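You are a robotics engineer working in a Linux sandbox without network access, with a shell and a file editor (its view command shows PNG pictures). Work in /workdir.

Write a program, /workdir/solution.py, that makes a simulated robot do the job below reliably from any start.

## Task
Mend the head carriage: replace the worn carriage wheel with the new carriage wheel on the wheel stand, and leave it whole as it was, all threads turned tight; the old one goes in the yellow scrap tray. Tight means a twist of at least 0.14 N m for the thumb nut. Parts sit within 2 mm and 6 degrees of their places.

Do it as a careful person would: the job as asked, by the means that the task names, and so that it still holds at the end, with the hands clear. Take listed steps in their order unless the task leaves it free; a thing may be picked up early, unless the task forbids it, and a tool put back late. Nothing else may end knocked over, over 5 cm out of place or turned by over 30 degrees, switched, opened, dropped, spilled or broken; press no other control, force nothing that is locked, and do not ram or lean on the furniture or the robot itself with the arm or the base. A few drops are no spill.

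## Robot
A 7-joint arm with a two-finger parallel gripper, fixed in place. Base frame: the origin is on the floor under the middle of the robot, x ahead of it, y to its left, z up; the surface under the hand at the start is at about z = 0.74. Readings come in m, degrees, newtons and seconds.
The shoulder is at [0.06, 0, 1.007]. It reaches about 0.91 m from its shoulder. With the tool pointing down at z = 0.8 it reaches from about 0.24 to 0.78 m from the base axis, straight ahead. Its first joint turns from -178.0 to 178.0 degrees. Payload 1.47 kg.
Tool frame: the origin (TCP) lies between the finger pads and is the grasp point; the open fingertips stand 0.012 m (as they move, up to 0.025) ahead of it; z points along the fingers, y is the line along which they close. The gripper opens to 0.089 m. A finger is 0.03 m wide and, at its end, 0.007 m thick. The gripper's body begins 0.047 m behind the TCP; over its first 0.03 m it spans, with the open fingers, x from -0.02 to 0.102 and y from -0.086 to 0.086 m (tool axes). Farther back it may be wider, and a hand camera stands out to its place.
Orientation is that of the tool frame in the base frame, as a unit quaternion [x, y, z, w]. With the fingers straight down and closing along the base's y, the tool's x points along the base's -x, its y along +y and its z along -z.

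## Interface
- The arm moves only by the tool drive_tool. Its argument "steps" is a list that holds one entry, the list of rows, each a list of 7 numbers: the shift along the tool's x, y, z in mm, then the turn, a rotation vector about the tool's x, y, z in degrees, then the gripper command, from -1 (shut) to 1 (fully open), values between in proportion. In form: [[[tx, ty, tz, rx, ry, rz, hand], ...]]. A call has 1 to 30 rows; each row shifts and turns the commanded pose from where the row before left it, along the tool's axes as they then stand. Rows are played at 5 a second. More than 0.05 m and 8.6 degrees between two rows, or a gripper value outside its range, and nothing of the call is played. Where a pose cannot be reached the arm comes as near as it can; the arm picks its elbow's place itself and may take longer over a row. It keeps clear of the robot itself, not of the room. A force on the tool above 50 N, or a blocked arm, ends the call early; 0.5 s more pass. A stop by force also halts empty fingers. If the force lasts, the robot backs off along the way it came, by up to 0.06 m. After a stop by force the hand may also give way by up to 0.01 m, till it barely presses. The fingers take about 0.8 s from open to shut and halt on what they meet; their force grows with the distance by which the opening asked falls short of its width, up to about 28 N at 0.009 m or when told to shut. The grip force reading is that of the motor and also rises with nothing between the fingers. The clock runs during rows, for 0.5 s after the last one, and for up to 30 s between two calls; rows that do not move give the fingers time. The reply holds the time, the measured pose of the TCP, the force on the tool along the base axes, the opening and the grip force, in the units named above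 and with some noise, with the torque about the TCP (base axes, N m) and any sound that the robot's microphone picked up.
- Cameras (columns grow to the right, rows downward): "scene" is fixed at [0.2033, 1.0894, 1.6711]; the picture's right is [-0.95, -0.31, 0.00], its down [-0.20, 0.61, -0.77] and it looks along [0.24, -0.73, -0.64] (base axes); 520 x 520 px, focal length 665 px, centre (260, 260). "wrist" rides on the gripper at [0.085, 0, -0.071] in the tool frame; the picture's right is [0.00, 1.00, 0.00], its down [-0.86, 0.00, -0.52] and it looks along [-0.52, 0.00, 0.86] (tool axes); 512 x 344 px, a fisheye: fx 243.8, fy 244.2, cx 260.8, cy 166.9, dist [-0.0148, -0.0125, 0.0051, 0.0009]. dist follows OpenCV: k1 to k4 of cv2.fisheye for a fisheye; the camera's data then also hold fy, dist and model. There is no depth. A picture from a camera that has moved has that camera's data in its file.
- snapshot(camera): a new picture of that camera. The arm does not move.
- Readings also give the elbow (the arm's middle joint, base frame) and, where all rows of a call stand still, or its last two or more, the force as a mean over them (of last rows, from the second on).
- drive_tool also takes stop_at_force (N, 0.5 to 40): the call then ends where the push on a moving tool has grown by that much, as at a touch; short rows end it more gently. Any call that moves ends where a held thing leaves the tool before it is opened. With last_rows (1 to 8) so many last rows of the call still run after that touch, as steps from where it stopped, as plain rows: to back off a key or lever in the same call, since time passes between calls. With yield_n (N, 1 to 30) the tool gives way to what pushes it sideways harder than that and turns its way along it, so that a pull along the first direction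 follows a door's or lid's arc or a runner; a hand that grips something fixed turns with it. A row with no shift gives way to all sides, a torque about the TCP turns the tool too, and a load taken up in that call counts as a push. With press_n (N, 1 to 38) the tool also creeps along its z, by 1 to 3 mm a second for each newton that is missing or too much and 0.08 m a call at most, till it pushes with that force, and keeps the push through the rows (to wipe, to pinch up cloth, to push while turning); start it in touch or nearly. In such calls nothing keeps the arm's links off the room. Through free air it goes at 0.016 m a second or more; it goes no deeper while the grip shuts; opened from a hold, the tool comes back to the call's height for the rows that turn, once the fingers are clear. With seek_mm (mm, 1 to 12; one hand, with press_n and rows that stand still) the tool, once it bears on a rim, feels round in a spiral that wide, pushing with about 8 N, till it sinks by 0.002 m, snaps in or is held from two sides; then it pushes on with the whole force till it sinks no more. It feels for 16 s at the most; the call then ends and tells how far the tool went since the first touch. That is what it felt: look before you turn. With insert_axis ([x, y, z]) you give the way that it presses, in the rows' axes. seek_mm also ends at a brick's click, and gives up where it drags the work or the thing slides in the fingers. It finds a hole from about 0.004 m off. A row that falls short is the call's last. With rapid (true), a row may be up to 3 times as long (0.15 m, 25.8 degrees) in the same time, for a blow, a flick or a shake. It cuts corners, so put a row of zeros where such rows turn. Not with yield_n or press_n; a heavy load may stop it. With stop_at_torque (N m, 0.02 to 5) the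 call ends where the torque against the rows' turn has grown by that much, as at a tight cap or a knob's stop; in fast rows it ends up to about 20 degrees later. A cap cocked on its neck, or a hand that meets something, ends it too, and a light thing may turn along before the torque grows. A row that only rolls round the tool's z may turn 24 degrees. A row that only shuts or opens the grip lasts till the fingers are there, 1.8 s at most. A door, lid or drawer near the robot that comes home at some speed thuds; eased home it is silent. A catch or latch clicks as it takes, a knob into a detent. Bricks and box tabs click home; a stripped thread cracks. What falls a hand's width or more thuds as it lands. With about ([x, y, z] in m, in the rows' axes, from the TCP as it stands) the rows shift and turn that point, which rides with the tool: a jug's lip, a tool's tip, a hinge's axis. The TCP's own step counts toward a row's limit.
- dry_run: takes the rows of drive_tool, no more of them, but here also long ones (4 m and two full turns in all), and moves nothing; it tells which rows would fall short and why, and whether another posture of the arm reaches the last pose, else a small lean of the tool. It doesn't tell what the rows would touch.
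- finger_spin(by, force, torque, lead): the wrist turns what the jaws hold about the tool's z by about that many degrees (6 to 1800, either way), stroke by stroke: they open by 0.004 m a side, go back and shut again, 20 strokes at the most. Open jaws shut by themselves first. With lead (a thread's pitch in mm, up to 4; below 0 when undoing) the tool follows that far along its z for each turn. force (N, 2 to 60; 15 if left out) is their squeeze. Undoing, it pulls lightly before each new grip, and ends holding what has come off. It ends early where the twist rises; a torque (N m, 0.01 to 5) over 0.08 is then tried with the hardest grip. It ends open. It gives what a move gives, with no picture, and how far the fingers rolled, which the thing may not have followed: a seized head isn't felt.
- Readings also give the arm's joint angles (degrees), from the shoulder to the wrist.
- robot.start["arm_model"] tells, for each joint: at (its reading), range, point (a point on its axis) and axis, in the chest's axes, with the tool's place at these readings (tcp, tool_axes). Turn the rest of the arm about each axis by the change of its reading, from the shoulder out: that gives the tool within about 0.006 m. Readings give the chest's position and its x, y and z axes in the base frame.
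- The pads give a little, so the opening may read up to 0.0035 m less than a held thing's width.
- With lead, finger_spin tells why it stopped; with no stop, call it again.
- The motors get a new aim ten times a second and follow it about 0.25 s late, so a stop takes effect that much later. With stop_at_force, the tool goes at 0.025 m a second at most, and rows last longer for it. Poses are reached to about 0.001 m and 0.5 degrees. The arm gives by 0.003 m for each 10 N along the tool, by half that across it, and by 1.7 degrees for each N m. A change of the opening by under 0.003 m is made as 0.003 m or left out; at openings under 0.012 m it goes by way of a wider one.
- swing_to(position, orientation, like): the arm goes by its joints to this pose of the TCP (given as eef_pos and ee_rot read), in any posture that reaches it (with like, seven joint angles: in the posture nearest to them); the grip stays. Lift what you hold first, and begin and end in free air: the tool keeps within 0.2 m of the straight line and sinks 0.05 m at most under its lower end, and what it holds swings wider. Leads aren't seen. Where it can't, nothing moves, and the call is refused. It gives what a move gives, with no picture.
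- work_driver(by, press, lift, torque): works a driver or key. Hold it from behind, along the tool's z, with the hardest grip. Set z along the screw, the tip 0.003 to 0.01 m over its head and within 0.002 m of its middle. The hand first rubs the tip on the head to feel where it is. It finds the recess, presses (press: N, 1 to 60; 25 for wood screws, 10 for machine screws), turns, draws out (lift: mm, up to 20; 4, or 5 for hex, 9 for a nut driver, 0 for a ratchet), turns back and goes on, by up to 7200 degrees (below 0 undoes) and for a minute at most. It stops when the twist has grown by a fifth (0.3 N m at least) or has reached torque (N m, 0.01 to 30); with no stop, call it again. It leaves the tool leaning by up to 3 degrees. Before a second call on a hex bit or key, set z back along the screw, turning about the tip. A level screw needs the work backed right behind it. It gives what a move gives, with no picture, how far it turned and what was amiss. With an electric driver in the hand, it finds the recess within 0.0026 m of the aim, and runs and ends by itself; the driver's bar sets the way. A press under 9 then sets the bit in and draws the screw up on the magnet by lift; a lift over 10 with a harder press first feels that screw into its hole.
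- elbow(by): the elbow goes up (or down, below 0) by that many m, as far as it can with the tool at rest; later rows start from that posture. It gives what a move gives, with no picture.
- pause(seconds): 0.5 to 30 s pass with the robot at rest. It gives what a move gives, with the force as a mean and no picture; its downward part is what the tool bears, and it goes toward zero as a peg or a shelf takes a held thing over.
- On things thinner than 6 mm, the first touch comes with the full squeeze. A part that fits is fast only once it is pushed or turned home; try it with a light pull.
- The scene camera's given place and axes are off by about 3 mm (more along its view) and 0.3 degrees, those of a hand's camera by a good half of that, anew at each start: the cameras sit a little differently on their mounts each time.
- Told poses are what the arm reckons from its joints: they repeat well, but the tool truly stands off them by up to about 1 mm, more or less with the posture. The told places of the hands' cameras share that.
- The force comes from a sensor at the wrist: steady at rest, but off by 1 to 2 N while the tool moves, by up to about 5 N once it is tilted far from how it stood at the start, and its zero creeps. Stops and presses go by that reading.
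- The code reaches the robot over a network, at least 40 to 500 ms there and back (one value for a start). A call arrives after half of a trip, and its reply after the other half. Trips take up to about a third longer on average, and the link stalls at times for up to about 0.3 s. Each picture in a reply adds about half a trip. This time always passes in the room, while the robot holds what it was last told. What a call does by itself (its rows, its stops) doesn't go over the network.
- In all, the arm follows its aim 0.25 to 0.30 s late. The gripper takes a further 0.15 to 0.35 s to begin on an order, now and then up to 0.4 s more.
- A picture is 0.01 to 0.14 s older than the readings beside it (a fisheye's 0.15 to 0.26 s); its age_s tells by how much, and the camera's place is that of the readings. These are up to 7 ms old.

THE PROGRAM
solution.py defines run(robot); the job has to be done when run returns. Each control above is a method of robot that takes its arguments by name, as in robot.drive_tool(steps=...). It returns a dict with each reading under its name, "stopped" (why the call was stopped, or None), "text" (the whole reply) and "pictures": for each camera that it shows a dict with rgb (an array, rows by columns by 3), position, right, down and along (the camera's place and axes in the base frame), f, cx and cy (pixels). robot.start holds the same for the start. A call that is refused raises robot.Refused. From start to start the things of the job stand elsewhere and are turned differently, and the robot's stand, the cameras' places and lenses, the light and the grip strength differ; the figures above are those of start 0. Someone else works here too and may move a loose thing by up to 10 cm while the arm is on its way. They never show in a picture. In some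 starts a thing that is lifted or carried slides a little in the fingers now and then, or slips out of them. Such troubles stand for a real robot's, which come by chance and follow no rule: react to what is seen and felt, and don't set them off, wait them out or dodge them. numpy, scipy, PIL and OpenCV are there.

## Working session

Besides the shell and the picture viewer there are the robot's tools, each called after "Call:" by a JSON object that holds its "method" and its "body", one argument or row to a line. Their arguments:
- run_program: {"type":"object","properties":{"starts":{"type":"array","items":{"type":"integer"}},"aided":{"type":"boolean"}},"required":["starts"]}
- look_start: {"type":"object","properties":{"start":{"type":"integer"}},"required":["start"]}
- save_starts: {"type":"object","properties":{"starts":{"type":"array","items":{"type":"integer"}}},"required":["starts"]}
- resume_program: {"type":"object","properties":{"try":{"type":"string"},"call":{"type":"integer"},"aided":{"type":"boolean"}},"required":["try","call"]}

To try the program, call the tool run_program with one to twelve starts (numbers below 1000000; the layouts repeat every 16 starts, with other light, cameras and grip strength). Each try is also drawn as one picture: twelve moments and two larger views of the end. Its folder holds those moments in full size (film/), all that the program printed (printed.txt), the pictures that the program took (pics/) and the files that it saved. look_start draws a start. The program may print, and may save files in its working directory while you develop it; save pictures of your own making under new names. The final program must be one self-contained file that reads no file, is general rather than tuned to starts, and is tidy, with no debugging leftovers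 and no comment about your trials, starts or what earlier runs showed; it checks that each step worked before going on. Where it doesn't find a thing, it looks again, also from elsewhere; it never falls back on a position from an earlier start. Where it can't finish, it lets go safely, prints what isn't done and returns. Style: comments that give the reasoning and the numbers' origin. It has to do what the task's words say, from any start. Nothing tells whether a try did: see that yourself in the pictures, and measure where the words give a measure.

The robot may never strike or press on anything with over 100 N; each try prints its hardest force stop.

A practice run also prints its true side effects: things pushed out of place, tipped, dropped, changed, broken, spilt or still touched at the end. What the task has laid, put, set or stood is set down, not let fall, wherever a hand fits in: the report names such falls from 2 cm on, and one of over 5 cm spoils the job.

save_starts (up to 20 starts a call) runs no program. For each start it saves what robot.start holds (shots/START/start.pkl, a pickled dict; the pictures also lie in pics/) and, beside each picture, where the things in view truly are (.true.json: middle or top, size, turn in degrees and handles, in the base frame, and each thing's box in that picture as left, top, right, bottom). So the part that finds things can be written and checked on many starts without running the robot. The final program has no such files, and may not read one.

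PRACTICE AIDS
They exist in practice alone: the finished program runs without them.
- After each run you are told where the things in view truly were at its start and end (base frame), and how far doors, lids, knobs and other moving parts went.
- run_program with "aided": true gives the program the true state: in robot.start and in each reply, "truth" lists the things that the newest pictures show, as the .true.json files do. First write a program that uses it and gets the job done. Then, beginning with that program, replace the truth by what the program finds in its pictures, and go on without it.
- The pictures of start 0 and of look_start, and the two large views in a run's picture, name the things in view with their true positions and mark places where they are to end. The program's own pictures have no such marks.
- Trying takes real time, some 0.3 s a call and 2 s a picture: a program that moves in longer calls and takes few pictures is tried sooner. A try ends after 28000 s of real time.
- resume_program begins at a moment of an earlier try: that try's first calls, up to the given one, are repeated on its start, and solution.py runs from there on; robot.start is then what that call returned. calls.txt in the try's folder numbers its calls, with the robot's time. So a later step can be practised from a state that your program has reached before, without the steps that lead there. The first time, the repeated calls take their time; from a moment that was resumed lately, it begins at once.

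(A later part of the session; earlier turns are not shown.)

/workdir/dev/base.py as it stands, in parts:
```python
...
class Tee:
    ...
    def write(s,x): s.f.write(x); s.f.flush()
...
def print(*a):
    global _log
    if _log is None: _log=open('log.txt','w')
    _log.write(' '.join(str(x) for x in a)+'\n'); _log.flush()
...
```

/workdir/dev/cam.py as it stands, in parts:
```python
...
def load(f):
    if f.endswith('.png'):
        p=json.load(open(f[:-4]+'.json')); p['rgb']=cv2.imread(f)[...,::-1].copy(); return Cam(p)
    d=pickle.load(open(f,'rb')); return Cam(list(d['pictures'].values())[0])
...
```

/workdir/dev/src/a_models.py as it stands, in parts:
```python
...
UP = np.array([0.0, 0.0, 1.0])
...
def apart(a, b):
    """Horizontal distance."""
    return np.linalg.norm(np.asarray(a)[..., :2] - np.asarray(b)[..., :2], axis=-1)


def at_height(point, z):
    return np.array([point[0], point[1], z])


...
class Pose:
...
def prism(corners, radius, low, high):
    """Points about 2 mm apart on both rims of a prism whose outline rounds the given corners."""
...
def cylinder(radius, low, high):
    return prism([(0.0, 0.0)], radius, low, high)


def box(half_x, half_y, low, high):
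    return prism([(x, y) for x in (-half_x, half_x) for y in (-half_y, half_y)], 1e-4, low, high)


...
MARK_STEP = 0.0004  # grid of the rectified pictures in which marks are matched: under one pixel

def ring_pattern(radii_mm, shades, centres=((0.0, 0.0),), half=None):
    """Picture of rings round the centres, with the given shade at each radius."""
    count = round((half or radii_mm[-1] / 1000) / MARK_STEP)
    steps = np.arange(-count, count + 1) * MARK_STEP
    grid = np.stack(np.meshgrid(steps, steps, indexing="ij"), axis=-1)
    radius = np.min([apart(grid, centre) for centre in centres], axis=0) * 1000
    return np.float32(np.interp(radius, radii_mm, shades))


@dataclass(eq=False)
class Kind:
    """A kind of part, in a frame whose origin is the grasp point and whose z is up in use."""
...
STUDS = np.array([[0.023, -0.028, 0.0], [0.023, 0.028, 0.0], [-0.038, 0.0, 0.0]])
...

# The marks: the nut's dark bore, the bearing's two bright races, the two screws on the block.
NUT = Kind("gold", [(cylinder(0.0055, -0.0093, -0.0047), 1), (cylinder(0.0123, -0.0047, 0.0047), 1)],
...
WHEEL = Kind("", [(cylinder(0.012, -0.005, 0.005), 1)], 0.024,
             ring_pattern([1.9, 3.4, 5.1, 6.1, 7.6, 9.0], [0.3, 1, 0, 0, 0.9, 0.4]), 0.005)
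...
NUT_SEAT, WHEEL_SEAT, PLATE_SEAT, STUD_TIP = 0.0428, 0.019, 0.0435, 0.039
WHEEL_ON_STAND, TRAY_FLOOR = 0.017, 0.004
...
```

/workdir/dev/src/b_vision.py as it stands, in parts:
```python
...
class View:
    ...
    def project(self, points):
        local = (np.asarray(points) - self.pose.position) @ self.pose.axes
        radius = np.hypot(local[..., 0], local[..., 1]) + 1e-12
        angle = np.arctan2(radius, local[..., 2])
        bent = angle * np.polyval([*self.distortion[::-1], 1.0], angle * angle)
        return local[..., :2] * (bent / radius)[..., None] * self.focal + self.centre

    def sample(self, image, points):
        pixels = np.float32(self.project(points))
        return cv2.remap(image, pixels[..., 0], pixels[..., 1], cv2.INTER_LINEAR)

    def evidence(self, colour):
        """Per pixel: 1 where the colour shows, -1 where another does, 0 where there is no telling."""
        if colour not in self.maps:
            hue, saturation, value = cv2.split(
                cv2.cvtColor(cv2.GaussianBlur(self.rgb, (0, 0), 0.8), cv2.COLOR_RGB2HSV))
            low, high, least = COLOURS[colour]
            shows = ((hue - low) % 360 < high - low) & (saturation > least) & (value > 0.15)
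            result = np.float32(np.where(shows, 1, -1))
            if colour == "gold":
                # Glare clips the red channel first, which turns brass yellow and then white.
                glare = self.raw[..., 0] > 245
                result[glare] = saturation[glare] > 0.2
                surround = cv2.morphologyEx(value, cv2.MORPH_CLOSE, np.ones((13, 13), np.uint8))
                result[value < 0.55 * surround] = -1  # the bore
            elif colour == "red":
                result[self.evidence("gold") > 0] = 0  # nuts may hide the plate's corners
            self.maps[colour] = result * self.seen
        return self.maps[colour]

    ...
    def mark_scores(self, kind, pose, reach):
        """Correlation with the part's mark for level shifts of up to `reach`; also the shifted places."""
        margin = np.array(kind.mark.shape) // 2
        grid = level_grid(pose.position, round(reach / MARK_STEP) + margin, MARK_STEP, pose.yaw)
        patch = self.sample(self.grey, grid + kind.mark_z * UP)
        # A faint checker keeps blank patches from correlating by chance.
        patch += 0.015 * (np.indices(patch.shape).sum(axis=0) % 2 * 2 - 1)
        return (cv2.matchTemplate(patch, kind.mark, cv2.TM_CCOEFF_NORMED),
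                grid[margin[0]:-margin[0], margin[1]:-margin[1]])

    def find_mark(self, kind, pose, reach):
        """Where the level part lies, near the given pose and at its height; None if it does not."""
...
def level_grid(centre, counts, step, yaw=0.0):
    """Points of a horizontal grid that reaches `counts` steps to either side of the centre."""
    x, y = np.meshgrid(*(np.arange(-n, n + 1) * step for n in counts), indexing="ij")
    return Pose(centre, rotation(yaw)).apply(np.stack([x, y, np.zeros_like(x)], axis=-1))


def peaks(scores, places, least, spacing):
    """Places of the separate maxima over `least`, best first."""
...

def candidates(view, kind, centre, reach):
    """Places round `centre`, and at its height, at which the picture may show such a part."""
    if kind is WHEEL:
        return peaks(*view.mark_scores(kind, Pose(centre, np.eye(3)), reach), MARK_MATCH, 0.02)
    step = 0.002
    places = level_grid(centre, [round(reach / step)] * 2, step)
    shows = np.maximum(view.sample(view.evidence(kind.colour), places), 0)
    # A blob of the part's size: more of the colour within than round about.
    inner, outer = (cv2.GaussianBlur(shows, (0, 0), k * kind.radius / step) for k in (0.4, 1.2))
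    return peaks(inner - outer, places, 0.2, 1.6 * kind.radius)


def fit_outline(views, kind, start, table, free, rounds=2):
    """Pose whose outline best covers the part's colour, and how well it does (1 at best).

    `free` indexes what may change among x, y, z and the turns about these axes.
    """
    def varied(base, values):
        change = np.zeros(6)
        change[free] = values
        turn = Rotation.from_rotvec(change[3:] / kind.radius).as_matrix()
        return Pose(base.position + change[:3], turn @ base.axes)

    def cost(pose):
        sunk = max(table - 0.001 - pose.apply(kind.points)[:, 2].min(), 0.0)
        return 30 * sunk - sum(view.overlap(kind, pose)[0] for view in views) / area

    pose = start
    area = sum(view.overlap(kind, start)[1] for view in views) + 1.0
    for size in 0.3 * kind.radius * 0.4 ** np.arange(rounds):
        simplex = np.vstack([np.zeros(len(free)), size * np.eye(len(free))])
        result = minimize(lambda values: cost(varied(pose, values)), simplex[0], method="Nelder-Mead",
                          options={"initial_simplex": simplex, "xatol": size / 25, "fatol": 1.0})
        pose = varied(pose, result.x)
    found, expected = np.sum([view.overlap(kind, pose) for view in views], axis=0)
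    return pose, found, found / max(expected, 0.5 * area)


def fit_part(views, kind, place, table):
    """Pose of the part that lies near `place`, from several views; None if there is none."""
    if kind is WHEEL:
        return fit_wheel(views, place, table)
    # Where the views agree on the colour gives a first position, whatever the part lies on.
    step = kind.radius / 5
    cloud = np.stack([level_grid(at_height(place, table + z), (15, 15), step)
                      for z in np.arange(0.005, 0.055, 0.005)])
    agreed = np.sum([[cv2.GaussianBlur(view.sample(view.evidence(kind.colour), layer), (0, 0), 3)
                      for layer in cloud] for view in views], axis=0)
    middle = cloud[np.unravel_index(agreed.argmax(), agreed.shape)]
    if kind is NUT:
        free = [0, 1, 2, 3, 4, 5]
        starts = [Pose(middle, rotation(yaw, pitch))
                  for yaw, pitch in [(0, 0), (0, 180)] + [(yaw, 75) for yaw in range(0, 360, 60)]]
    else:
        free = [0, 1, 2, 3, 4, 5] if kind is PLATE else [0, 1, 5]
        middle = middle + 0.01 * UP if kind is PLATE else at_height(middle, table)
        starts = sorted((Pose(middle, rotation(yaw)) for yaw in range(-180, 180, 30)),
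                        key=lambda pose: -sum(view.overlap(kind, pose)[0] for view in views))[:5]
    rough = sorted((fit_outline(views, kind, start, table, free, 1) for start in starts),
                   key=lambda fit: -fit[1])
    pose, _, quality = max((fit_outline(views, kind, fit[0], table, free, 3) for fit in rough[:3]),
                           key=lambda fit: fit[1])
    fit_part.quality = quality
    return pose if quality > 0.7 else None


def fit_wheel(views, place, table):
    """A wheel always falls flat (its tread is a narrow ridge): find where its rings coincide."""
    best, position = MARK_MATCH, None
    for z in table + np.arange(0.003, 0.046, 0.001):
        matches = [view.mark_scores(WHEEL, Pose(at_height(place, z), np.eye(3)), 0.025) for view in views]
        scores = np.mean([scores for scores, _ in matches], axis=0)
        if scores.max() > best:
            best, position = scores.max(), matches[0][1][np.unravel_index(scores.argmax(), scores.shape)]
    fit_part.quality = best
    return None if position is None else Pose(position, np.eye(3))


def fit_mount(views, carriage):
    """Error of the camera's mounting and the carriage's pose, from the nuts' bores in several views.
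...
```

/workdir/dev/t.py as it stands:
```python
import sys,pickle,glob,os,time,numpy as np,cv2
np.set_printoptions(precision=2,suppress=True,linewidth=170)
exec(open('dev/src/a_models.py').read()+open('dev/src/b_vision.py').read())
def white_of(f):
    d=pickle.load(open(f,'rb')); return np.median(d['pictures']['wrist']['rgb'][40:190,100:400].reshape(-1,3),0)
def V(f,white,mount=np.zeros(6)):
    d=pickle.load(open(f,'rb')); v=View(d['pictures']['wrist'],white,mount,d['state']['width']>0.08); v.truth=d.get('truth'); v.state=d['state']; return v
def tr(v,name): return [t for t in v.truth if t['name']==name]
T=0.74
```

View /workdir/tmp/a.png

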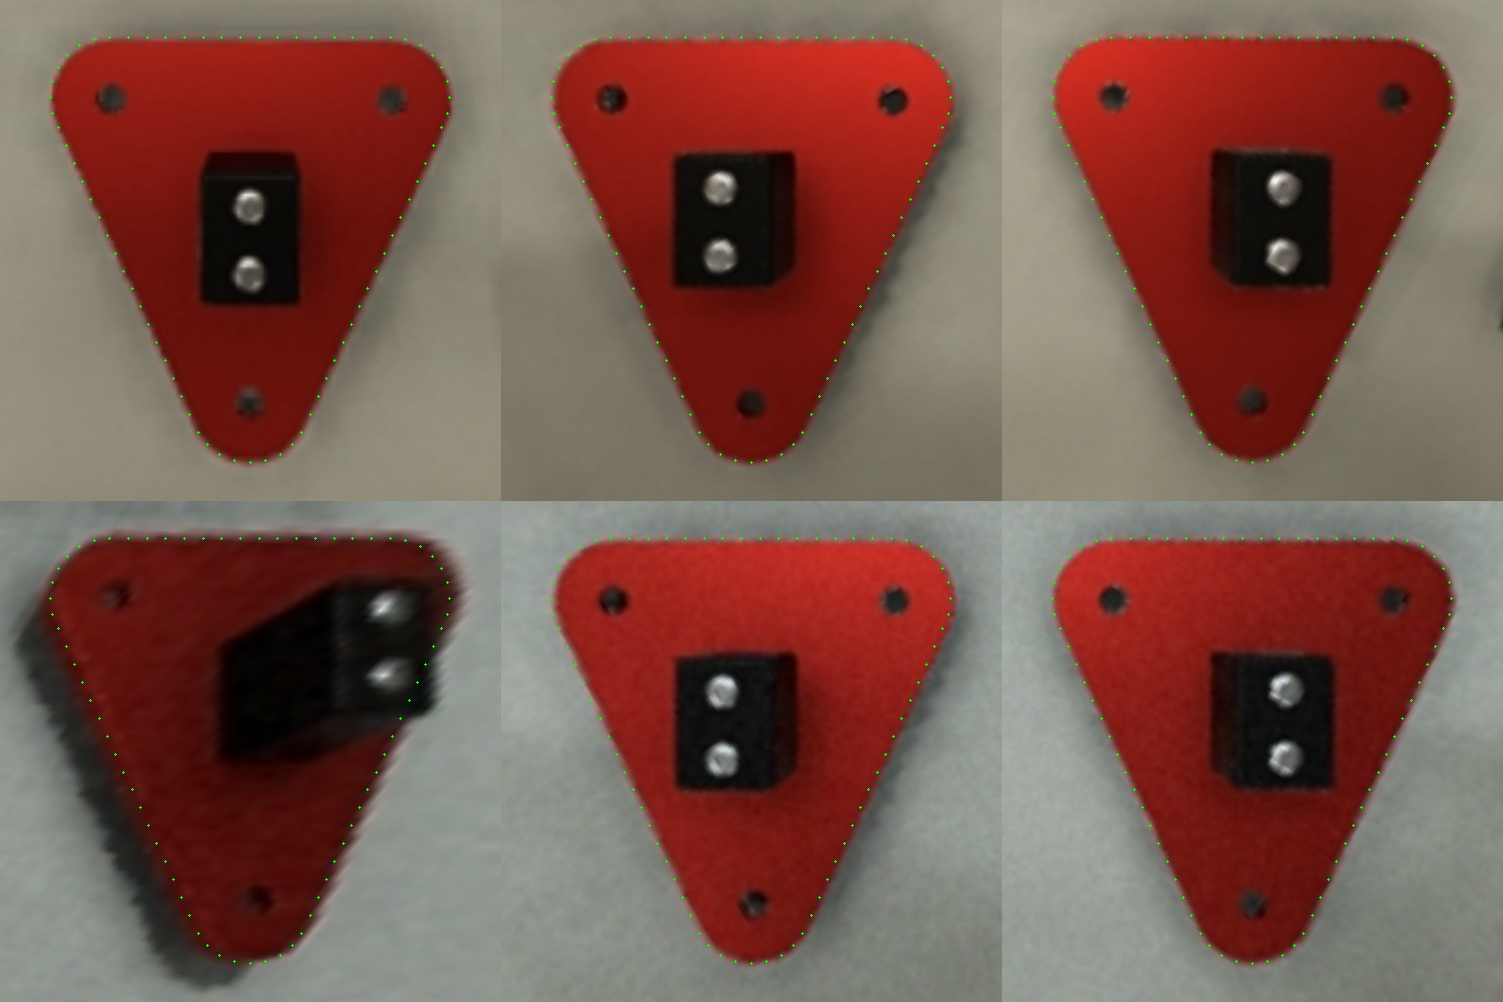

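```bash
cd /workdir && python3 - <<'EOF'
s=open('dev/src/b_vision.py').read()
s=s.replace('''                glare = self.raw[..., 0] > 245
                result[glare] = saturation[glare] > 0.2
''','''                glare = (self.raw[..., 0] > 245) & (self.rgb[..., 1] > 0.7 * self.rgb[..., 0])
                result[glare] = saturation[glare] > 0.2
''')
s=s.replace('''def candidates(view, kind, centre, reach):''','''def blob_scores(view, kind, places):
    """On a level grid: how much more of the part's colour shows within its size than round about."""
    size = kind.radius / apart(places[0, 0], places[0, 1])
    shows = np.maximum(view.sample(view.evidence(kind.colour), places), 0)
    return cv2.GaussianBlur(shows, (0, 0), 0.4 * size) - cv2.GaussianBlur(shows, (0, 0), 1.2 * size)


def candidates(view, kind, centre, reach):''')
a=s.index("    step = 0.002\n    places = level_grid(centre")
b=s.index("def fit_outline")
s=s[:a]+'''    places = level_grid(centre, [round(reach / 0.002)] * 2, 0.002)
    return peaks(blob_scores(view, kind, places), places, 0.2, 1.6 * kind.radius)


'''+s[b:]
a=s.index("    step = kind.radius / 5\n")
b=s.index("    middle = cloud[")
s=s[:a]+'''    cloud = np.stack([level_grid(at_height(place, table + z), (20, 20), kind.radius / 8)
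                      for z in np.arange(0.005, 0.055, 0.005)])
    agreed = np.sum([[blob_scores(view, kind, layer) for layer in cloud] for view in views], axis=0)
'''+s[b:]
open('dev/src/b_vision.py','w').write(s)
EOF
python3 dev/t1.py
```

```text
2 [1, 1, 1, 5] plate [-0.72  0.56 -8.01] [-1.66  1.55 -0.91] q0.85 | mount [1.81 1.89 0.35] [-0.07  0.02 -0.01] car [-0.59 -0.69] -0.24 [9.   0.22] t2.6Traceback (most recent call last):
  File "/workdir/dev/t1.py", line 18, in <module>
    print('     tray',(a.position-ty['centre'])[:2]*1000,'%.0f q%.2f'%(a.yaw,qa),(b.position-ty['centre'])[:2]*1000,'%.0f q%.2f'%(b.yaw,qb),ty['yaw'],'stand',out,'wheel',[(x-st)[:2]*1000 for x in wc][:3],len(wc),'%.2f'%w0.mark_scores(WHEEL,Pose(wc[0],np.eye(3)),0.002)[0].max())
                                                                                                                                                                                                                                                     ~~^^^
IndexError: list index out of range
```

```bash
cd /workdir && cat > dev/t2.py <<'EOF'
exec(open('dev/t.py').read())
np.set_printoptions(precision=4)
ims=[]
for s in (2,3,4,5,6,7,8,9,11,13,14,15):
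    d=f'runs/008_start{s}/'; w=white_of(d+'o0.pkl'); vs=[V(d+f'c{i}.pkl',w) for i in range(3)]
    c=np.array(tr(vs[0],'front plate')[0]['centre'])
    m,car=fit_mount(vs,Pose(np.array([c[0]+0.0075,c[1],T+NUT_SEAT]),np.eye(3)))
    v=V(d+'w0.pkl',w,m); st=np.array(tr(v,'wheel stand')[0]['centre'])
    p=at_height(st,T+WHEEL_ON_STAND)
    sc,pl=v.mark_scores(WHEEL,Pose(p,np.eye(3)),0.004)
    print(s,sc.max(),(pl[np.unravel_index(sc.argmax(),sc.shape)]-p)*1000,v.pose.position-p, v.project(p))
    g=level_grid(p+0.005*UP,(100,100),0.0002)
    ims.append(v.sample(v.raw,g)[::-1,::-1].copy())
pat=cv2.resize(np.uint8(WHEEL.mark*255),(2*len(WHEEL.mark),)*2); z=np.zeros((201,201,3),np.uint8); z[55:55+len(pat),55:55+len(pat)]=pat[...,None]
ims+= [z]*3
cv2.imwrite('tmp/a.png',np.vstack([np.hstack(ims[i:i+5]) for i in (0,5,10)])[...,::-1])
EOF
python3 dev/t2.py
```

```text
2 0.47971514 [0. 0. 0.] [ 0.0375 -0.0011  0.1435] [258.6562  95.9957]
3 0.5489768 [-0.8  0.8  0. ] [ 0.0383 -0.0003  0.1433] [259.3188  97.5847]
4 0.4945999 [ 0.4 -0.8  0. ] [ 0.0383 -0.0018  0.143 ] [257.4227  99.0282]
5 0.53001 [-0.4 -0.4  0. ] [0.0411 0.0009 0.1466] [262.2376 101.4967]
6 0.4876558 [-0.4  1.2  0. ] [ 0.0384 -0.0022  0.1451] [257.6342  97.4925]
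7 0.47957045 [-0.4  1.2  0. ] [ 0.0403 -0.0013  0.1459] [258.9237 100.4554]
8 0.5704617 [-2.  -0.8  0. ] [0.0395 0.0001 0.1457] [260.2112  99.1183]
9 0.57471836 [0.8 0.  0. ] [0.0387 0.0008 0.1408] [263.4475  99.7725]
11 0.58352953 [-0.4  0.8  0. ] [0.0378 0.0004 0.1425] [261.9859  98.4718]
13 0.5136313 [0.4 0.8 0. ] [ 0.0396 -0.0016  0.1453] [257.3125  99.0374]
14 0.5987547 [0.  0.4 0. ] [0.0385 0.0006 0.1435] [261.2687  98.7151]
15 0.49783573 [0.4 0.  0. ] [0.0419 0.0007 0.1453] [262.2579 103.0525]
```

View /workdir/tmp/a.png

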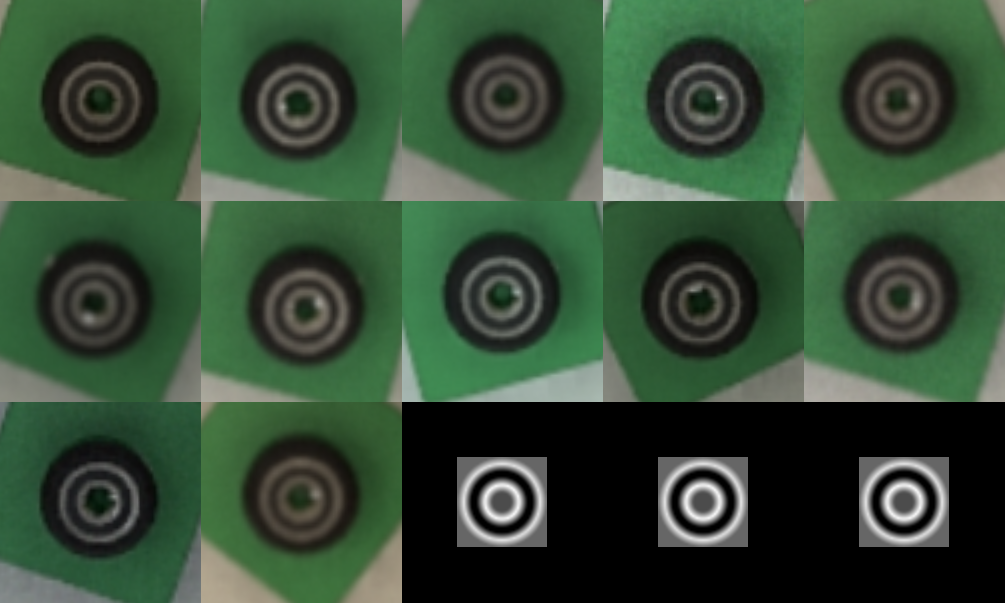

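```bash
cd /workdir && ls runs/012_start5/*.pkl | xargs -n1 basename | tr '\n' ' '; cat > dev/t2.py <<'EOF'
exec(open('dev/t.py').read())
np.set_printoptions(precision=2,linewidth=220)
rad=np.arange(0,14.1,0.5)/1000; th=np.linspace(0,2*np.pi,48,endpoint=False)
def prof(v,p):
    g=p+np.stack([rad[:,None]*np.cos(th),rad[:,None]*np.sin(th),0*rad[:,None]*th+0.005],-1)
    return np.median(v.sample(v.grey,g),1)
print('   ',rad*1000)
mounts={}
for s in (2,3,4,5,6,7,8,9,11,13,14,15):
    d=f'runs/008_start{s}/'; w=white_of(d+'o0.pkl'); vs=[V(d+f'c{i}.pkl',w) for i in range(3)]
    c=np.array(tr(vs[0],'front plate')[0]['centre'])
    m,car=fit_mount(vs,Pose(np.array([c[0]+0.0075,c[1],T+NUT_SEAT]),np.eye(3))); mounts[s]=m
    v=V(d+'w0.pkl',w,m); st=np.array(tr(v,'wheel stand')[0]['centre'])
    p=at_height(st,T+WHEEL_ON_STAND)
    sc,pl=v.mark_scores(WHEEL,Pose(p,np.eye(3)),0.004); p=pl[np.unravel_index(sc.argmax(),sc.shape)]
    print('%3d'%s,prof(v,p))
pickle.dump(mounts,open('tmp/mounts.pkl','wb'))
ims=[]
for s in (2,3,5,6,7,9,13,14):
    d=f'runs/012_start{s}/'
    if not os.path.exists(d+'bare0.pkl'): continue
    w=white_of(d+'o0.pkl'); v=V(d+'bare0.pkl',w,mounts[s])
    for nm in ('worn carriage wheel','carriage wheel'):
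        p=np.array([t for t in tr(v,nm) if t['centre'][2]>0.758][0]['centre'])
        sc,pl=v.mark_scores(WHEEL,Pose(p,np.eye(3)),0.004); p=pl[np.unravel_index(sc.argmax(),sc.shape)]
        print('%3d'%s,prof(v,p),nm[:4],'%.2f'%sc.max())
        ims.append(v.sample(v.raw,level_grid(p+0.005*UP,(100,100),0.0002))[::-1,::-1])
n=len(ims)//2
cv2.imwrite('tmp/a.png',np.vstack([np.hstack(ims[i::2]) for i in (0,1)])[...,::-1])
EOF
python3 dev/t2.py
```

```text
bare0.pkl bare1.pkl bare2.pkl m0_above.pkl m0_at.pkl m0_done.pkl m0_grip.pkl m0_look.pkl m0_on.pkl m0_open.pkl m0_up.pkl m1_above.pkl m1_at.pkl m1_done.pkl m1_grip.pkl m1_look.pkl m1_on.pkl m1_open.pkl m1_up.pkl m2_above.pkl m2_at.pkl m2_done.pkl m2_grip.pkl m2_look.pkl m2_on.pkl m2_open.pkl m2_up.pkl n0_above.pkl n0_grip.pkl n0_low.pkl n0_open.pkl n0_over.pkl n0_rel.pkl n0_up.pkl n1_above.pkl n1_grip.pkl n1_low.pkl n1_open.pkl n1_over.pkl n1_rel.pkl n1_up.pkl n2_above.pkl n2_grip.pkl n2_low.pkl n2_open.pkl n2_over.pkl n2_rel.pkl n2_up.pkl o0.pkl o1.pkl o2.pkl p0_above.pkl p0_grip.pkl p0_look.pkl p0_low.pkl p0_open.pkl p0_over.pkl p0_rel.pkl p0_up.pkl p1_above.pkl p1_at.pkl p1_done.pkl p1_grip.pkl p1_look.pkl p1_on.pkl p1_open.pkl p1_up.pkl w0_above.pkl w0_grip.pkl w0_look.pkl w0_low.pkl w0_open.pkl w0_over.pkl w0_rel.pkl w0_tray.pkl w0_up.pkl w1_above.pkl w1_at.pkl w1_done.pkl w1_grip.pkl w1_look.pkl w1_on.pkl w1_open.pkl w1_pre.pkl w1_up.pkl     [ 0.   0.5  1.   1.5  2.   2.5  3.   3.5  4.   4.5  5.   5.5  6.   6.5  7.   7.5  8.   8.5  9.   9.5 10.  10.5 11.  11.5 12.  12.5 13.  13.5 14. ]
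  2 [0.22 0.2  0.17 0.13 0.13 0.2  0.33 0.45 0.45 0.35 0.24 0.2  0.21 0.3  0.43 0.45 0.32 0.17 0.13 0.13 0.13 0.14 0.13 0.19 0.3  0.34 0.36 0.38 0.39]
  3 [0.18 0.17 0.15 0.16 0.19 0.28 0.46 0.59 0.58 0.45 0.29 0.24 0.28 0.43 0.56 0.56 0.47 0.3  0.18 0.16 0.16 0.15 0.17 0.25 0.33 0.38 0.4  0.41 0.41]
  4 [0.19 0.18 0.18 0.2  0.23 0.34 0.45 0.54 0.54 0.47 0.36 0.29 0.33 0.41 0.5  0.53 0.46 0.34 0.23 0.18 0.17 0.17 0.19 0.26 0.34 0.38 0.4  0.42 0.42]
  5 [0.2  0.19 0.17 0.14 0.19 0.26 0.37 0.48 0.49 0.37 0.25 0.22 0.23 0.31 0.45 0.49 0.35 0.2  0.15 0.15 0.16 0.16 0.17 0.19 0.31 0.36 0.38 0.4  0.43]
  6 [0.18 0.17 0.17 0.21 0.25 0.35 0.44 0.49 0.46 0.4  0.3  0.25 0.28 0.36 0.43 0.43 0.37 0.27 0.19 0.16 0.15 0.15 0.16 0.23 0.3  0.35 0.37 0.39 0.41]
  7 [0.11 0.11 0.12 0.16 0.23 0.34 0.44 0.48 0.45 0.38 0.29 0.25 0.26 0.33 0.41 0.42 0.35 0.26 0.17 0.14 0.13 0.14 0.18 0.23 0.3  0.34 0.35 0.36 0.37]
  8 [0.19 0.19 0.18 0.22 0.33 0.45 0.57 0.6  0.55 0.46 0.34 0.27 0.31 0.41 0.52 0.54 0.47 0.33 0.22 0.18 0.17 0.16 0.18 0.24 0.33 0.39 0.41 0.42 0.43]
  9 [0.24 0.23 0.2  0.16 0.22 0.31 0.43 0.56 0.56 0.42 0.27 0.23 0.25 0.37 0.53 0.57 0.42 0.25 0.17 0.17 0.17 0.16 0.15 0.21 0.33 0.4  0.42 0.43 0.44]
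 11 [0.17 0.16 0.14 0.13 0.16 0.27 0.45 0.58 0.58 0.41 0.25 0.21 0.22 0.34 0.52 0.58 0.41 0.22 0.15 0.15 0.13 0.12 0.12 0.21 0.33 0.39 0.41 0.41 0.4 ]
 13 [0.18 0.19 0.18 0.21 0.3  0.41 0.5  0.55 0.52 0.45 0.33 0.28 0.31 0.41 0.49 0.5  0.42 0.31 0.21 0.18 0.17 0.18 0.2  0.26 0.35 0.39 0.43 0.44 0.44]
 14 [0.14 0.13 0.12 0.13 0.15 0.26 0.43 0.58 0.59 0.42 0.25 0.2  0.21 0.35 0.57 0.61 0.43 0.21 0.15 0.15 0.14 0.13 0.12 0.17 0.29 0.36 0.37 0.39 0.38]
 15 [0.2  0.19 0.21 0.24 0.27 0.35 0.42 0.45 0.44 0.38 0.3  0.25 0.28 0.35 0.41 0.43 0.37 0.28 0.19 0.17 0.15 0.15 0.16 0.2  0.28 0.34 0.37 0.39 0.4 ]
  2 [0.48 0.48 0.48 0.34 0.25 0.28 0.33 0.37 0.36 0.31 0.23 0.21 0.24 0.32 0.41 0.51 0.58 0.64 0.67 0.66 0.63 0.61 0.61 0.63 0.61 0.6  0.61 0.6  0.62] worn 0.32
  2 [0.37 0.37 0.36 0.38 0.37 0.41 0.52 0.6  0.67 0.54 0.33 0.25 0.26 0.43 0.64 0.69 0.5  0.29 0.24 0.21 0.19 0.17 0.16 0.26 0.51 0.69 0.74 0.74 0.73] carr 0.45
  3 [0.42 0.42 0.42 0.43 0.45 0.47 0.51 0.51 0.47 0.37 0.26 0.22 0.27 0.38 0.49 0.58 0.63 0.64 0.64 0.63 0.62 0.61 0.61 0.6  0.6  0.56 0.54 0.55 0.56] worn 0.48
  3 [0.56 0.58 0.61 0.61 0.57 0.51 0.49 0.56 0.6  0.47 0.32 0.25 0.29 0.45 0.59 0.6  0.49 0.33 0.22 0.18 0.18 0.15 0.19 0.34 0.51 0.6  0.64 0.67 0.67] carr 0.43
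  5 [0.16 0.17 0.17 0.22 0.26 0.3  0.35 0.43 0.42 0.34 0.25 0.21 0.23 0.31 0.4  0.5  0.57 0.63 0.66 0.64 0.61 0.6  0.62 0.62 0.62 0.58 0.55 0.56 0.56] worn 0.39
  5 [0.37 0.4  0.44 0.47 0.46 0.44 0.47 0.6  0.63 0.44 0.28 0.24 0.26 0.39 0.58 0.61 0.46 0.28 0.21 0.19 0.18 0.15 0.15 0.28 0.54 0.67 0.72 0.73 0.71] carr 0.46
  6 [0.5  0.49 0.43 0.37 0.33 0.32 0.36 0.38 0.37 0.33 0.28 0.25 0.29 0.37 0.45 0.53 0.57 0.61 0.63 0.63 0.61 0.6  0.61 0.6  0.59 0.56 0.56 0.57 0.57] worn 0.35
  6 [0.57 0.56 0.53 0.51 0.5  0.52 0.52 0.56 0.57 0.51 0.4  0.31 0.35 0.46 0.56 0.55 0.48 0.37 0.27 0.22 0.2  0.19 0.24 0.38 0.54 0.63 0.67 0.7  0.69] carr 0.36
  7 [0.51 0.51 0.5  0.51 0.49 0.47 0.44 0.39 0.35 0.3  0.25 0.24 0.27 0.34 0.42 0.47 0.52 0.54 0.56 0.55 0.54 0.53 0.52 0.51 0.51 0.49 0.49 0.48 0.5 ] worn 0.39
  7 [0.4  0.41 0.44 0.48 0.5  0.57 0.56 0.54 0.51 0.44 0.35 0.28 0.29 0.39 0.47 0.46 0.4  0.3  0.21 0.18 0.17 0.17 0.24 0.36 0.47 0.55 0.56 0.58 0.6 ] carr 0.37
  9 [0.31 0.31 0.31 0.28 0.25 0.3  0.4  0.48 0.47 0.37 0.28 0.24 0.27 0.37 0.5  0.59 0.63 0.67 0.7  0.69 0.66 0.65 0.66 0.67 0.64 0.6  0.6  0.61 0.62] worn 0.40
  9 [0.54 0.54 0.58 0.57 0.57 0.49 0.49 0.64 0.65 0.49 0.33 0.27 0.28 0.43 0.62 0.64 0.55 0.34 0.24 0.21 0.2  0.18 0.18 0.31 0.58 0.69 0.75 0.75 0.74] carr 0.46
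 13 [0.49 0.49 0.49 0.5  0.51 0.51 0.48 0.46 0.42 0.37 0.32 0.29 0.32 0.39 0.47 0.54 0.59 0.63 0.65 0.64 0.63 0.63 0.63 0.63 0.61 0.6  0.6  0.61 0.63] worn 0.37
 13 [0.58 0.57 0.57 0.59 0.62 0.62 0.61 0.6  0.58 0.51 0.4  0.31 0.34 0.45 0.55 0.55 0.48 0.36 0.26 0.21 0.2  0.2  0.26 0.4  0.54 0.64 0.67 0.75 0.74] carr 0.40
 14 [0.15 0.15 0.2  0.3  0.38 0.4  0.45 0.49 0.47 0.37 0.25 0.19 0.22 0.32 0.46 0.55 0.62 0.64 0.66 0.66 0.62 0.6  0.63 0.65 0.62 0.58 0.56 0.56 0.58] worn 0.45
 14 [0.8  0.73 0.64 0.62 0.66 0.67 0.63 0.68 0.71 0.5  0.28 0.22 0.27 0.45 0.68 0.75 0.49 0.26 0.2  0.2  0.18 0.16 0.15 0.31 0.59 0.65 0.68 0.72 0.7 ] carr 0.45
```

View /workdir/tmp/a.png

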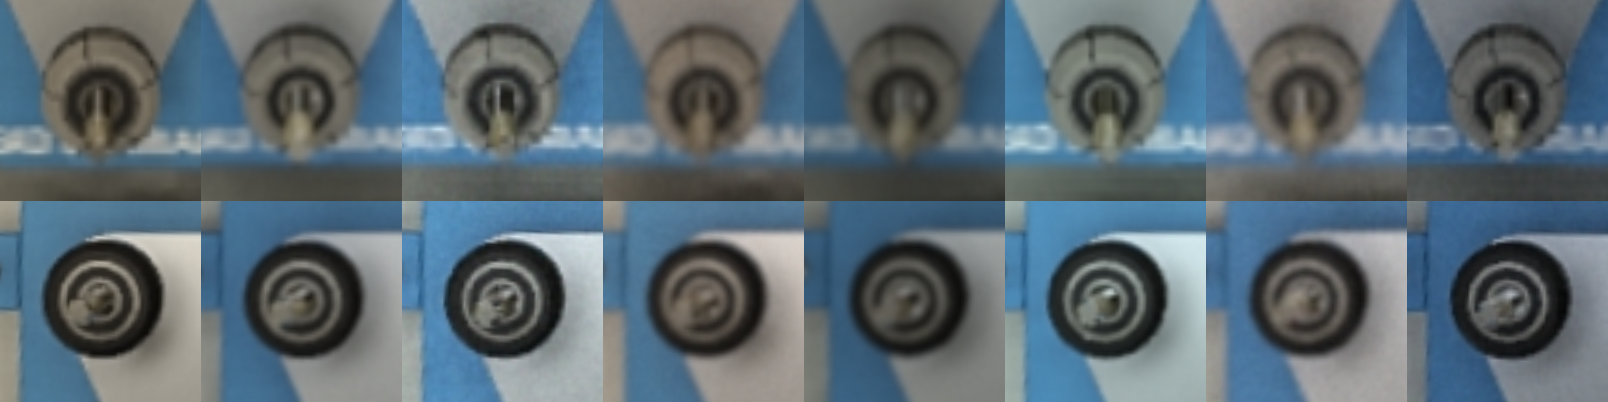

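```bash
cd /workdir && python3 - <<'EOF'
s=open('dev/src/a_models.py').read()
a=s.index("def ring_pattern"); b=s.index("@dataclass(eq=False)")
s=s[:a]+'''def ring_pattern(radii_mm, shades, centres=((0.0, 0.0),)):
    """Picture of rings round the centres with the given shade at each radius; NaN beyond the last."""
    count = round((radii_mm[-1] / 1000 + np.max(centres)) / MARK_STEP)
    steps = np.arange(-count, count + 1) * MARK_STEP
    grid = np.stack(np.meshgrid(steps, steps, indexing="ij"), axis=-1)
    radius = np.min([apart(grid, centre) for centre in centres], axis=0) * 1000
    return np.float32(np.interp(radius, radii_mm, shades, right=np.nan))


'''+s[b:]
a=s.index("# The marks:"); b=s.index("TRAY = ")
s=s[:a]+'''# The marks: the nut's dark bore, the wheels' bearing races and tyres, the two screws on the block.
NUT = Kind("gold", [(cylinder(0.0055, -0.0093, -0.0047), 1), (cylinder(0.0123, -0.0047, 0.0047), 1)],
           0.024, ring_pattern([1.2, 2.0, 3.2, 5.5], [0.3, 0, 1, 1]), 0.0047)
SOUND_WHEEL = Kind("", [(cylinder(0.012, -0.005, 0.005), 1)], 0.024, ring_pattern(
    [1.9, 3.7, 5.5, 7.3, 8.9, 11.0, 12.5], [0.25, 0.6, 0.2, 0.6, 0.17, 0.15, 0.55]), 0.005)
WORN_WHEEL = Kind("", [(cylinder(0.012, -0.005, 0.005), 1)], 0.024, ring_pattern(
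    [1.9, 3.7, 5.5, 8.2, 11.0], [0.3, 0.48, 0.2, 0.63, 0.62]), 0.005)
PLATE = Kind("red", [(STUDS - 0.0195 * UP, 1),
                     (prism(STUDS[:, :2], 0.012, -0.013, -0.010), 1),
                     (box(0.011, 0.009, -0.010, 0.007), 0)], 0.018,
             ring_pattern([2.0, 3.4, 6.0], [1, 0, 0], [(-0.006, 0.0), (0.006, 0.0)]), 0.008)
'''+s[b:]
open('dev/src/a_models.py','w').write(s)
s=open('dev/src/b_vision.py').read()
s=s.replace('''        return (cv2.matchTemplate(patch, kind.mark, cv2.TM_CCOEFF_NORMED),
                grid[margin[0]:-margin[0], margin[1]:-margin[1]])''','''        scores = cv2.matchTemplate(patch, np.nan_to_num(kind.mark), cv2.TM_CCOEFF_NORMED,
                                   mask=np.uint8(np.isfinite(kind.mark)))
        return np.nan_to_num(scores), grid[margin[0]:-margin[0], margin[1]:-margin[1]]''')
s=s.replace("if kind is WHEEL:","if not kind.colour:").replace("fit_wheel(views, place, table)","fit_wheel(views, kind, place, table)").replace("view.mark_scores(WHEEL,","view.mark_scores(kind,")
open('dev/src/b_vision.py','w').write(s)
EOF
cat > dev/t3.py <<'EOF'
exec(open('dev/t.py').read())
mounts=pickle.load(open('tmp/mounts.pkl','rb'))
# score and error of each mark in every stored picture, by situation
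K={'thumb nut':NUT,'carriage wheel':SOUND_WHEEL,'worn carriage wheel':WORN_WHEEL,'front plate':PLATE}
from collections import defaultdict
R=defaultdict(list)
for s in (2,3,4,5,6,7,9,13,14):
    d=f'runs/012_start{s}/'; w=white_of(d+'o0.pkl')
    for f in sorted(glob.glob(d+'*.pkl')):
        tag=os.path.basename(f)[:-4]
        nm={'n':'thumb nut','m':'thumb nut','p':'front plate'}.get(tag[0]) or {'w0':'worn carriage wheel','w1':'carriage wheel'}.get(tag[:2])
        if not nm: continue
        v=V(f,w,mounts[s]); k=K[nm]; ts=tr(v,nm)
        if not ts: continue
        tcp=np.array(v.state['eef_pos']); t=min(ts,key=lambda t:apart(t['centre'],tcp))
        p=np.array(t['centre']); 
        if k is NUT: p[2]=t['foot_top_z'][1]-0.0047+0.0003
        if k is PLATE: p=p+[0.0075,0,0]; p[2]=t['foot_top_z'][1]-0.008+0.0005
        if apart(p,tcp)>0.07: continue
        sc,pl=v.mark_scores(k,Pose(p,np.eye(3)),0.005); q=v.find_mark(k,Pose(p,np.eye(3)),0.005)
        key=(tag[0] if tag[0] in 'nm' else tag[:2])+'_'+tag.split('_')[1]
        R[key].append((sc.max(),*(((q-p)[:2]*1000) if q is not None else (np.nan,np.nan))))
for k,r in sorted(R.items()):
    r=np.array(r); print('%-10s n=%2d score min %.2f med %.2f | mean'%(k,len(r),r[:,0].min(),np.median(r[:,0])),np.nanmean(r[:,1:],0),'sd',np.nanstd(r[:,1:],0),'max %.1f'%np.nanmax(abs(r[:,1:])))
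EOF
python3 dev/t3.py
```

```text
m_above    n= 9 score min 0.96 med 0.96 | mean [-0.36 -0.27] sd [0.73 0.56] max 1.6
m_at       n= 9 score min 0.94 med 0.95 | mean [ 0.06 -0.37] sd [0.36 0.57] max 1.1
m_done     n= 9 score min 0.95 med 0.96 | mean [ 0.42 -0.45] sd [0.49 0.48] max 1.4
m_grip     n= 9 score min 0.94 med 0.96 | mean [-0.45 -0.21] sd [0.76 0.41] max 1.7
m_look     n= 9 score min 0.94 med 0.95 | mean [-0.07 -0.25] sd [0.89 0.62] max 1.4
m_on       n= 9 score min 0.92 med 0.95 | mean [-0.02 -0.47] sd [0.62 0.76] max 1.5
m_open     n= 9 score min 0.95 med 0.96 | mean [-0.25 -0.27] sd [0.92 0.56] max 1.6
m_up       n= 9 score min 0.91 med 0.95 | mean [-0.11 -0.11] sd [0.65 0.45] max 1.1
n_above    n=26 score min 0.90 med 0.95 | mean [-0.35  0.11] sd [0.58 0.69] max 1.8
n_grip     n=26 score min 0.91 med 0.95 | mean [-0.28  0.05] sd [0.59 0.67] max 1.3
n_low      n=25 score min 0.91 med 0.95 | mean [-0.3   0.16] sd [0.61 0.61] max 1.8
n_open     n=26 score min 0.91 med 0.95 | mean [-0.41 -0.25] sd [0.64 0.94] max 2.6
n_over     n=25 score min 0.92 med 0.95 | mean [-0.2   0.28] sd [0.74 0.59] max 1.5
n_rel      n=25 score min 0.91 med 0.96 | mean [-0.5   0.18] sd [0.67 0.63] max 1.6
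n_up       n=26 score min 0.90 med 0.95 | mean [-0.25  0.19] sd [0.69 0.5 ] max 1.5
p0_above   n= 8 score min 0.90 med 0.92 | mean [-0.06  0.11] sd [0.69 0.6 ] max 1.5
p0_grip    n= 8 score min 0.88 med 0.91 | mean [-0.22  0.24] sd [0.55 0.65] max 1.4
p0_look    n= 8 score min 0.89 med 0.91 | mean [0.37 0.21] sd [0.52 0.56] max 1.2
p0_low     n= 8 score min 0.89 med 0.92 | mean [0.62 0.13] sd [0.66 0.34] max 2.1
p0_open    n= 8 score min 0.87 med 0.91 | mean [-0.3 -0. ] sd [0.69 0.56] max 1.6
p0_over    n= 8 score min 0.92 med 0.94 | mean [0.7  0.46] sd [0.53 0.46] max 1.5
p0_rel     n= 8 score min 0.89 med 0.92 | mean [0.3  0.23] sd [0.52 0.37] max 1.1
p0_up      n= 8 score min 0.87 med 0.90 | mean [0.27 0.33] sd [0.59 0.53] max 1.3
p1_above   n= 4 score min 0.90 med 0.92 | mean [0.41 0.28] sd [0.26 0.4 ] max 0.7
p1_at      n= 4 score min 0.88 med 0.88 | mean [0.68 0.01] sd [0.6  0.44] max 1.3
p1_done    n= 3 score min 0.89 med 0.91 | mean [ 0.7  -0.36] sd [0.08 0.51] max 0.8
p1_grip    n= 4 score min 0.89 med 0.90 | mean [ 0.32 -0.28] sd [0.31 0.65] max 0.9
p1_look    n= 4 score min 0.91 med 0.91 | mean [0.85 0.36] sd [0.33 0.46] max 1.3
p1_on      n= 4 score min 0.89 med 0.89 | mean [0.5  0.18] sd [0.35 0.82] max 1.3
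p1_open    n= 4 score min 0.89 med 0.91 | mean [0.22 0.17] sd [0.26 0.39] max 0.6
p1_up      n= 4 score min 0.89 med 0.91 | mean [ 0.69 -0.15] sd [0.36 0.95] max 1.2
w0_above   n= 8 score min 0.36 med 0.53 | mean [-0.41  0.55] sd [0.55 0.85] max 1.6
w0_grip    n= 8 score min 0.02 med 0.11 | mean [nan nan] sd [nan nan] max nan
w0_look    n= 8 score min 0.67 med 0.71 | mean [-0.02  0.33] sd [0.63 0.77] max 1.2
w0_low     n= 7 score min 0.07 med 0.19 | mean [nan nan] sd [nan nan] max nan
w0_open    n= 8 score min 0.18 med 0.25 | mean [nan nan] sd [nan nan] max nan
w0_over    n= 7 score min 0.84 med 0.86 | mean [-0.46  0.26] sd [0.74 0.55] max 2.2
w0_rel     n= 7 score min 0.08 med 0.32 | mean [-0.39 -0.56] sd [0. 0.] max 0.6
w0_tray    n= 7 score min 0.12 med 0.37 | mean [nan nan] sd [nan nan] max nan
w0_up      n= 8 score min 0.02 med 0.14 | mean [nan nan] sd [nan nan] max nan
w1_above   n= 7 score min 0.64 med 0.67 | mean [-0.27  0.33] sd [0.57 0.46] max 1.2
w1_at      n= 7 score min 0.64 med 0.70 | mean [-0.38  0.19] sd [0.6  0.61] max 1.6
w1_done    n= 4 score min 0.51 med 0.53 | mean [-0.18 -0.3 ] sd [0.69 0.58] max 1.0
w1_grip    n= 7 score min 0.58 med 0.63 | mean [-0.39  0.16] sd [0.64 0.7 ] max 1.4
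w1_look    n= 7 score min 0.81 med 0.82 | mean [0.11 0.46] sd [0.61 0.54] max 1.2
w1_on      n= 7 score min 0.53 med 0.60 | mean [-0.51 -0.15] sd [0.67 0.55] max 1.7
w1_open    n= 7 score min 0.59 med 0.63 | mean [-0.43  0.2 ] sd [0.62 0.57] max 1.3
w1_pre     n= 7 score min 0.80 med 0.85 | mean [0.09 0.27] sd [0.69 0.52] max 1.3
w1_up      n= 7 score min 0.51 med 0.55 | mean [-0.37  0.08] sd [0.5 0.6] max 1.2/workdir/dev/t3.py:24: RuntimeWarning: Mean of empty slice
  r=np.array(r); print('%-10s n=%2d score min %.2f med %.2f | mean'%(k,len(r),r[:,0].min(),np.median(r[:,0])),np.nanmean(r[:,1:],0),'sd',np.nanstd(r[:,1:],0),'max %.1f'%np.nanmax(abs(r[:,1:])))
numpy/lib/_nanfunctions_impl.py:2015: RuntimeWarning: Degrees of freedom <= 0 for slice.
  var = nanvar(a, axis=axis, dtype=dtype, out=out, ddof=ddof,
/workdir/dev/t3.py:24: RuntimeWarning: All-NaN slice encountered
  r=np.array(r); print('%-10s n=%2d score min %.2f med %.2f | mean'%(k,len(r),r[:,0].min(),np.median(r[:,0])),np.nanmean(r[:,1:],0),'sd',np.nanstd(r[:,1:],0),'max %.1f'%np.nanmax(abs(r[:,1:])))
```

```bash
cd /workdir && cat > dev/t2.py <<'EOF'
exec(open('dev/t.py').read())
mounts=pickle.load(open('tmp/mounts.pkl','rb'))
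rows=[]
for s in (2,5,9,13):
    d=f'runs/012_start{s}/'; w=white_of(d+'o0.pkl'); row=[]
    for tag in ('w0_above','w0_open','w0_grip','w0_up','w0_low','w1_above','w1_grip','w1_up','w1_on'):
        v=V(d+tag+'.pkl',w,mounts[s]); nm='worn carriage wheel' if tag[1]=='0' else 'carriage wheel'
        t=min(tr(v,nm),key=lambda t:apart(t['centre'],v.state['eef_pos'])); p=np.array(t['centre'])
        row.append(v.sample(v.raw,level_grid(p+0.005*UP,(90,90),0.0002))[::-1,::-1])
    rows.append(np.hstack(row))
cv2.imwrite('tmp/a.png',np.vstack(rows)[...,::-1])
EOF
python3 dev/t2.py
```

```text
(no output)
```

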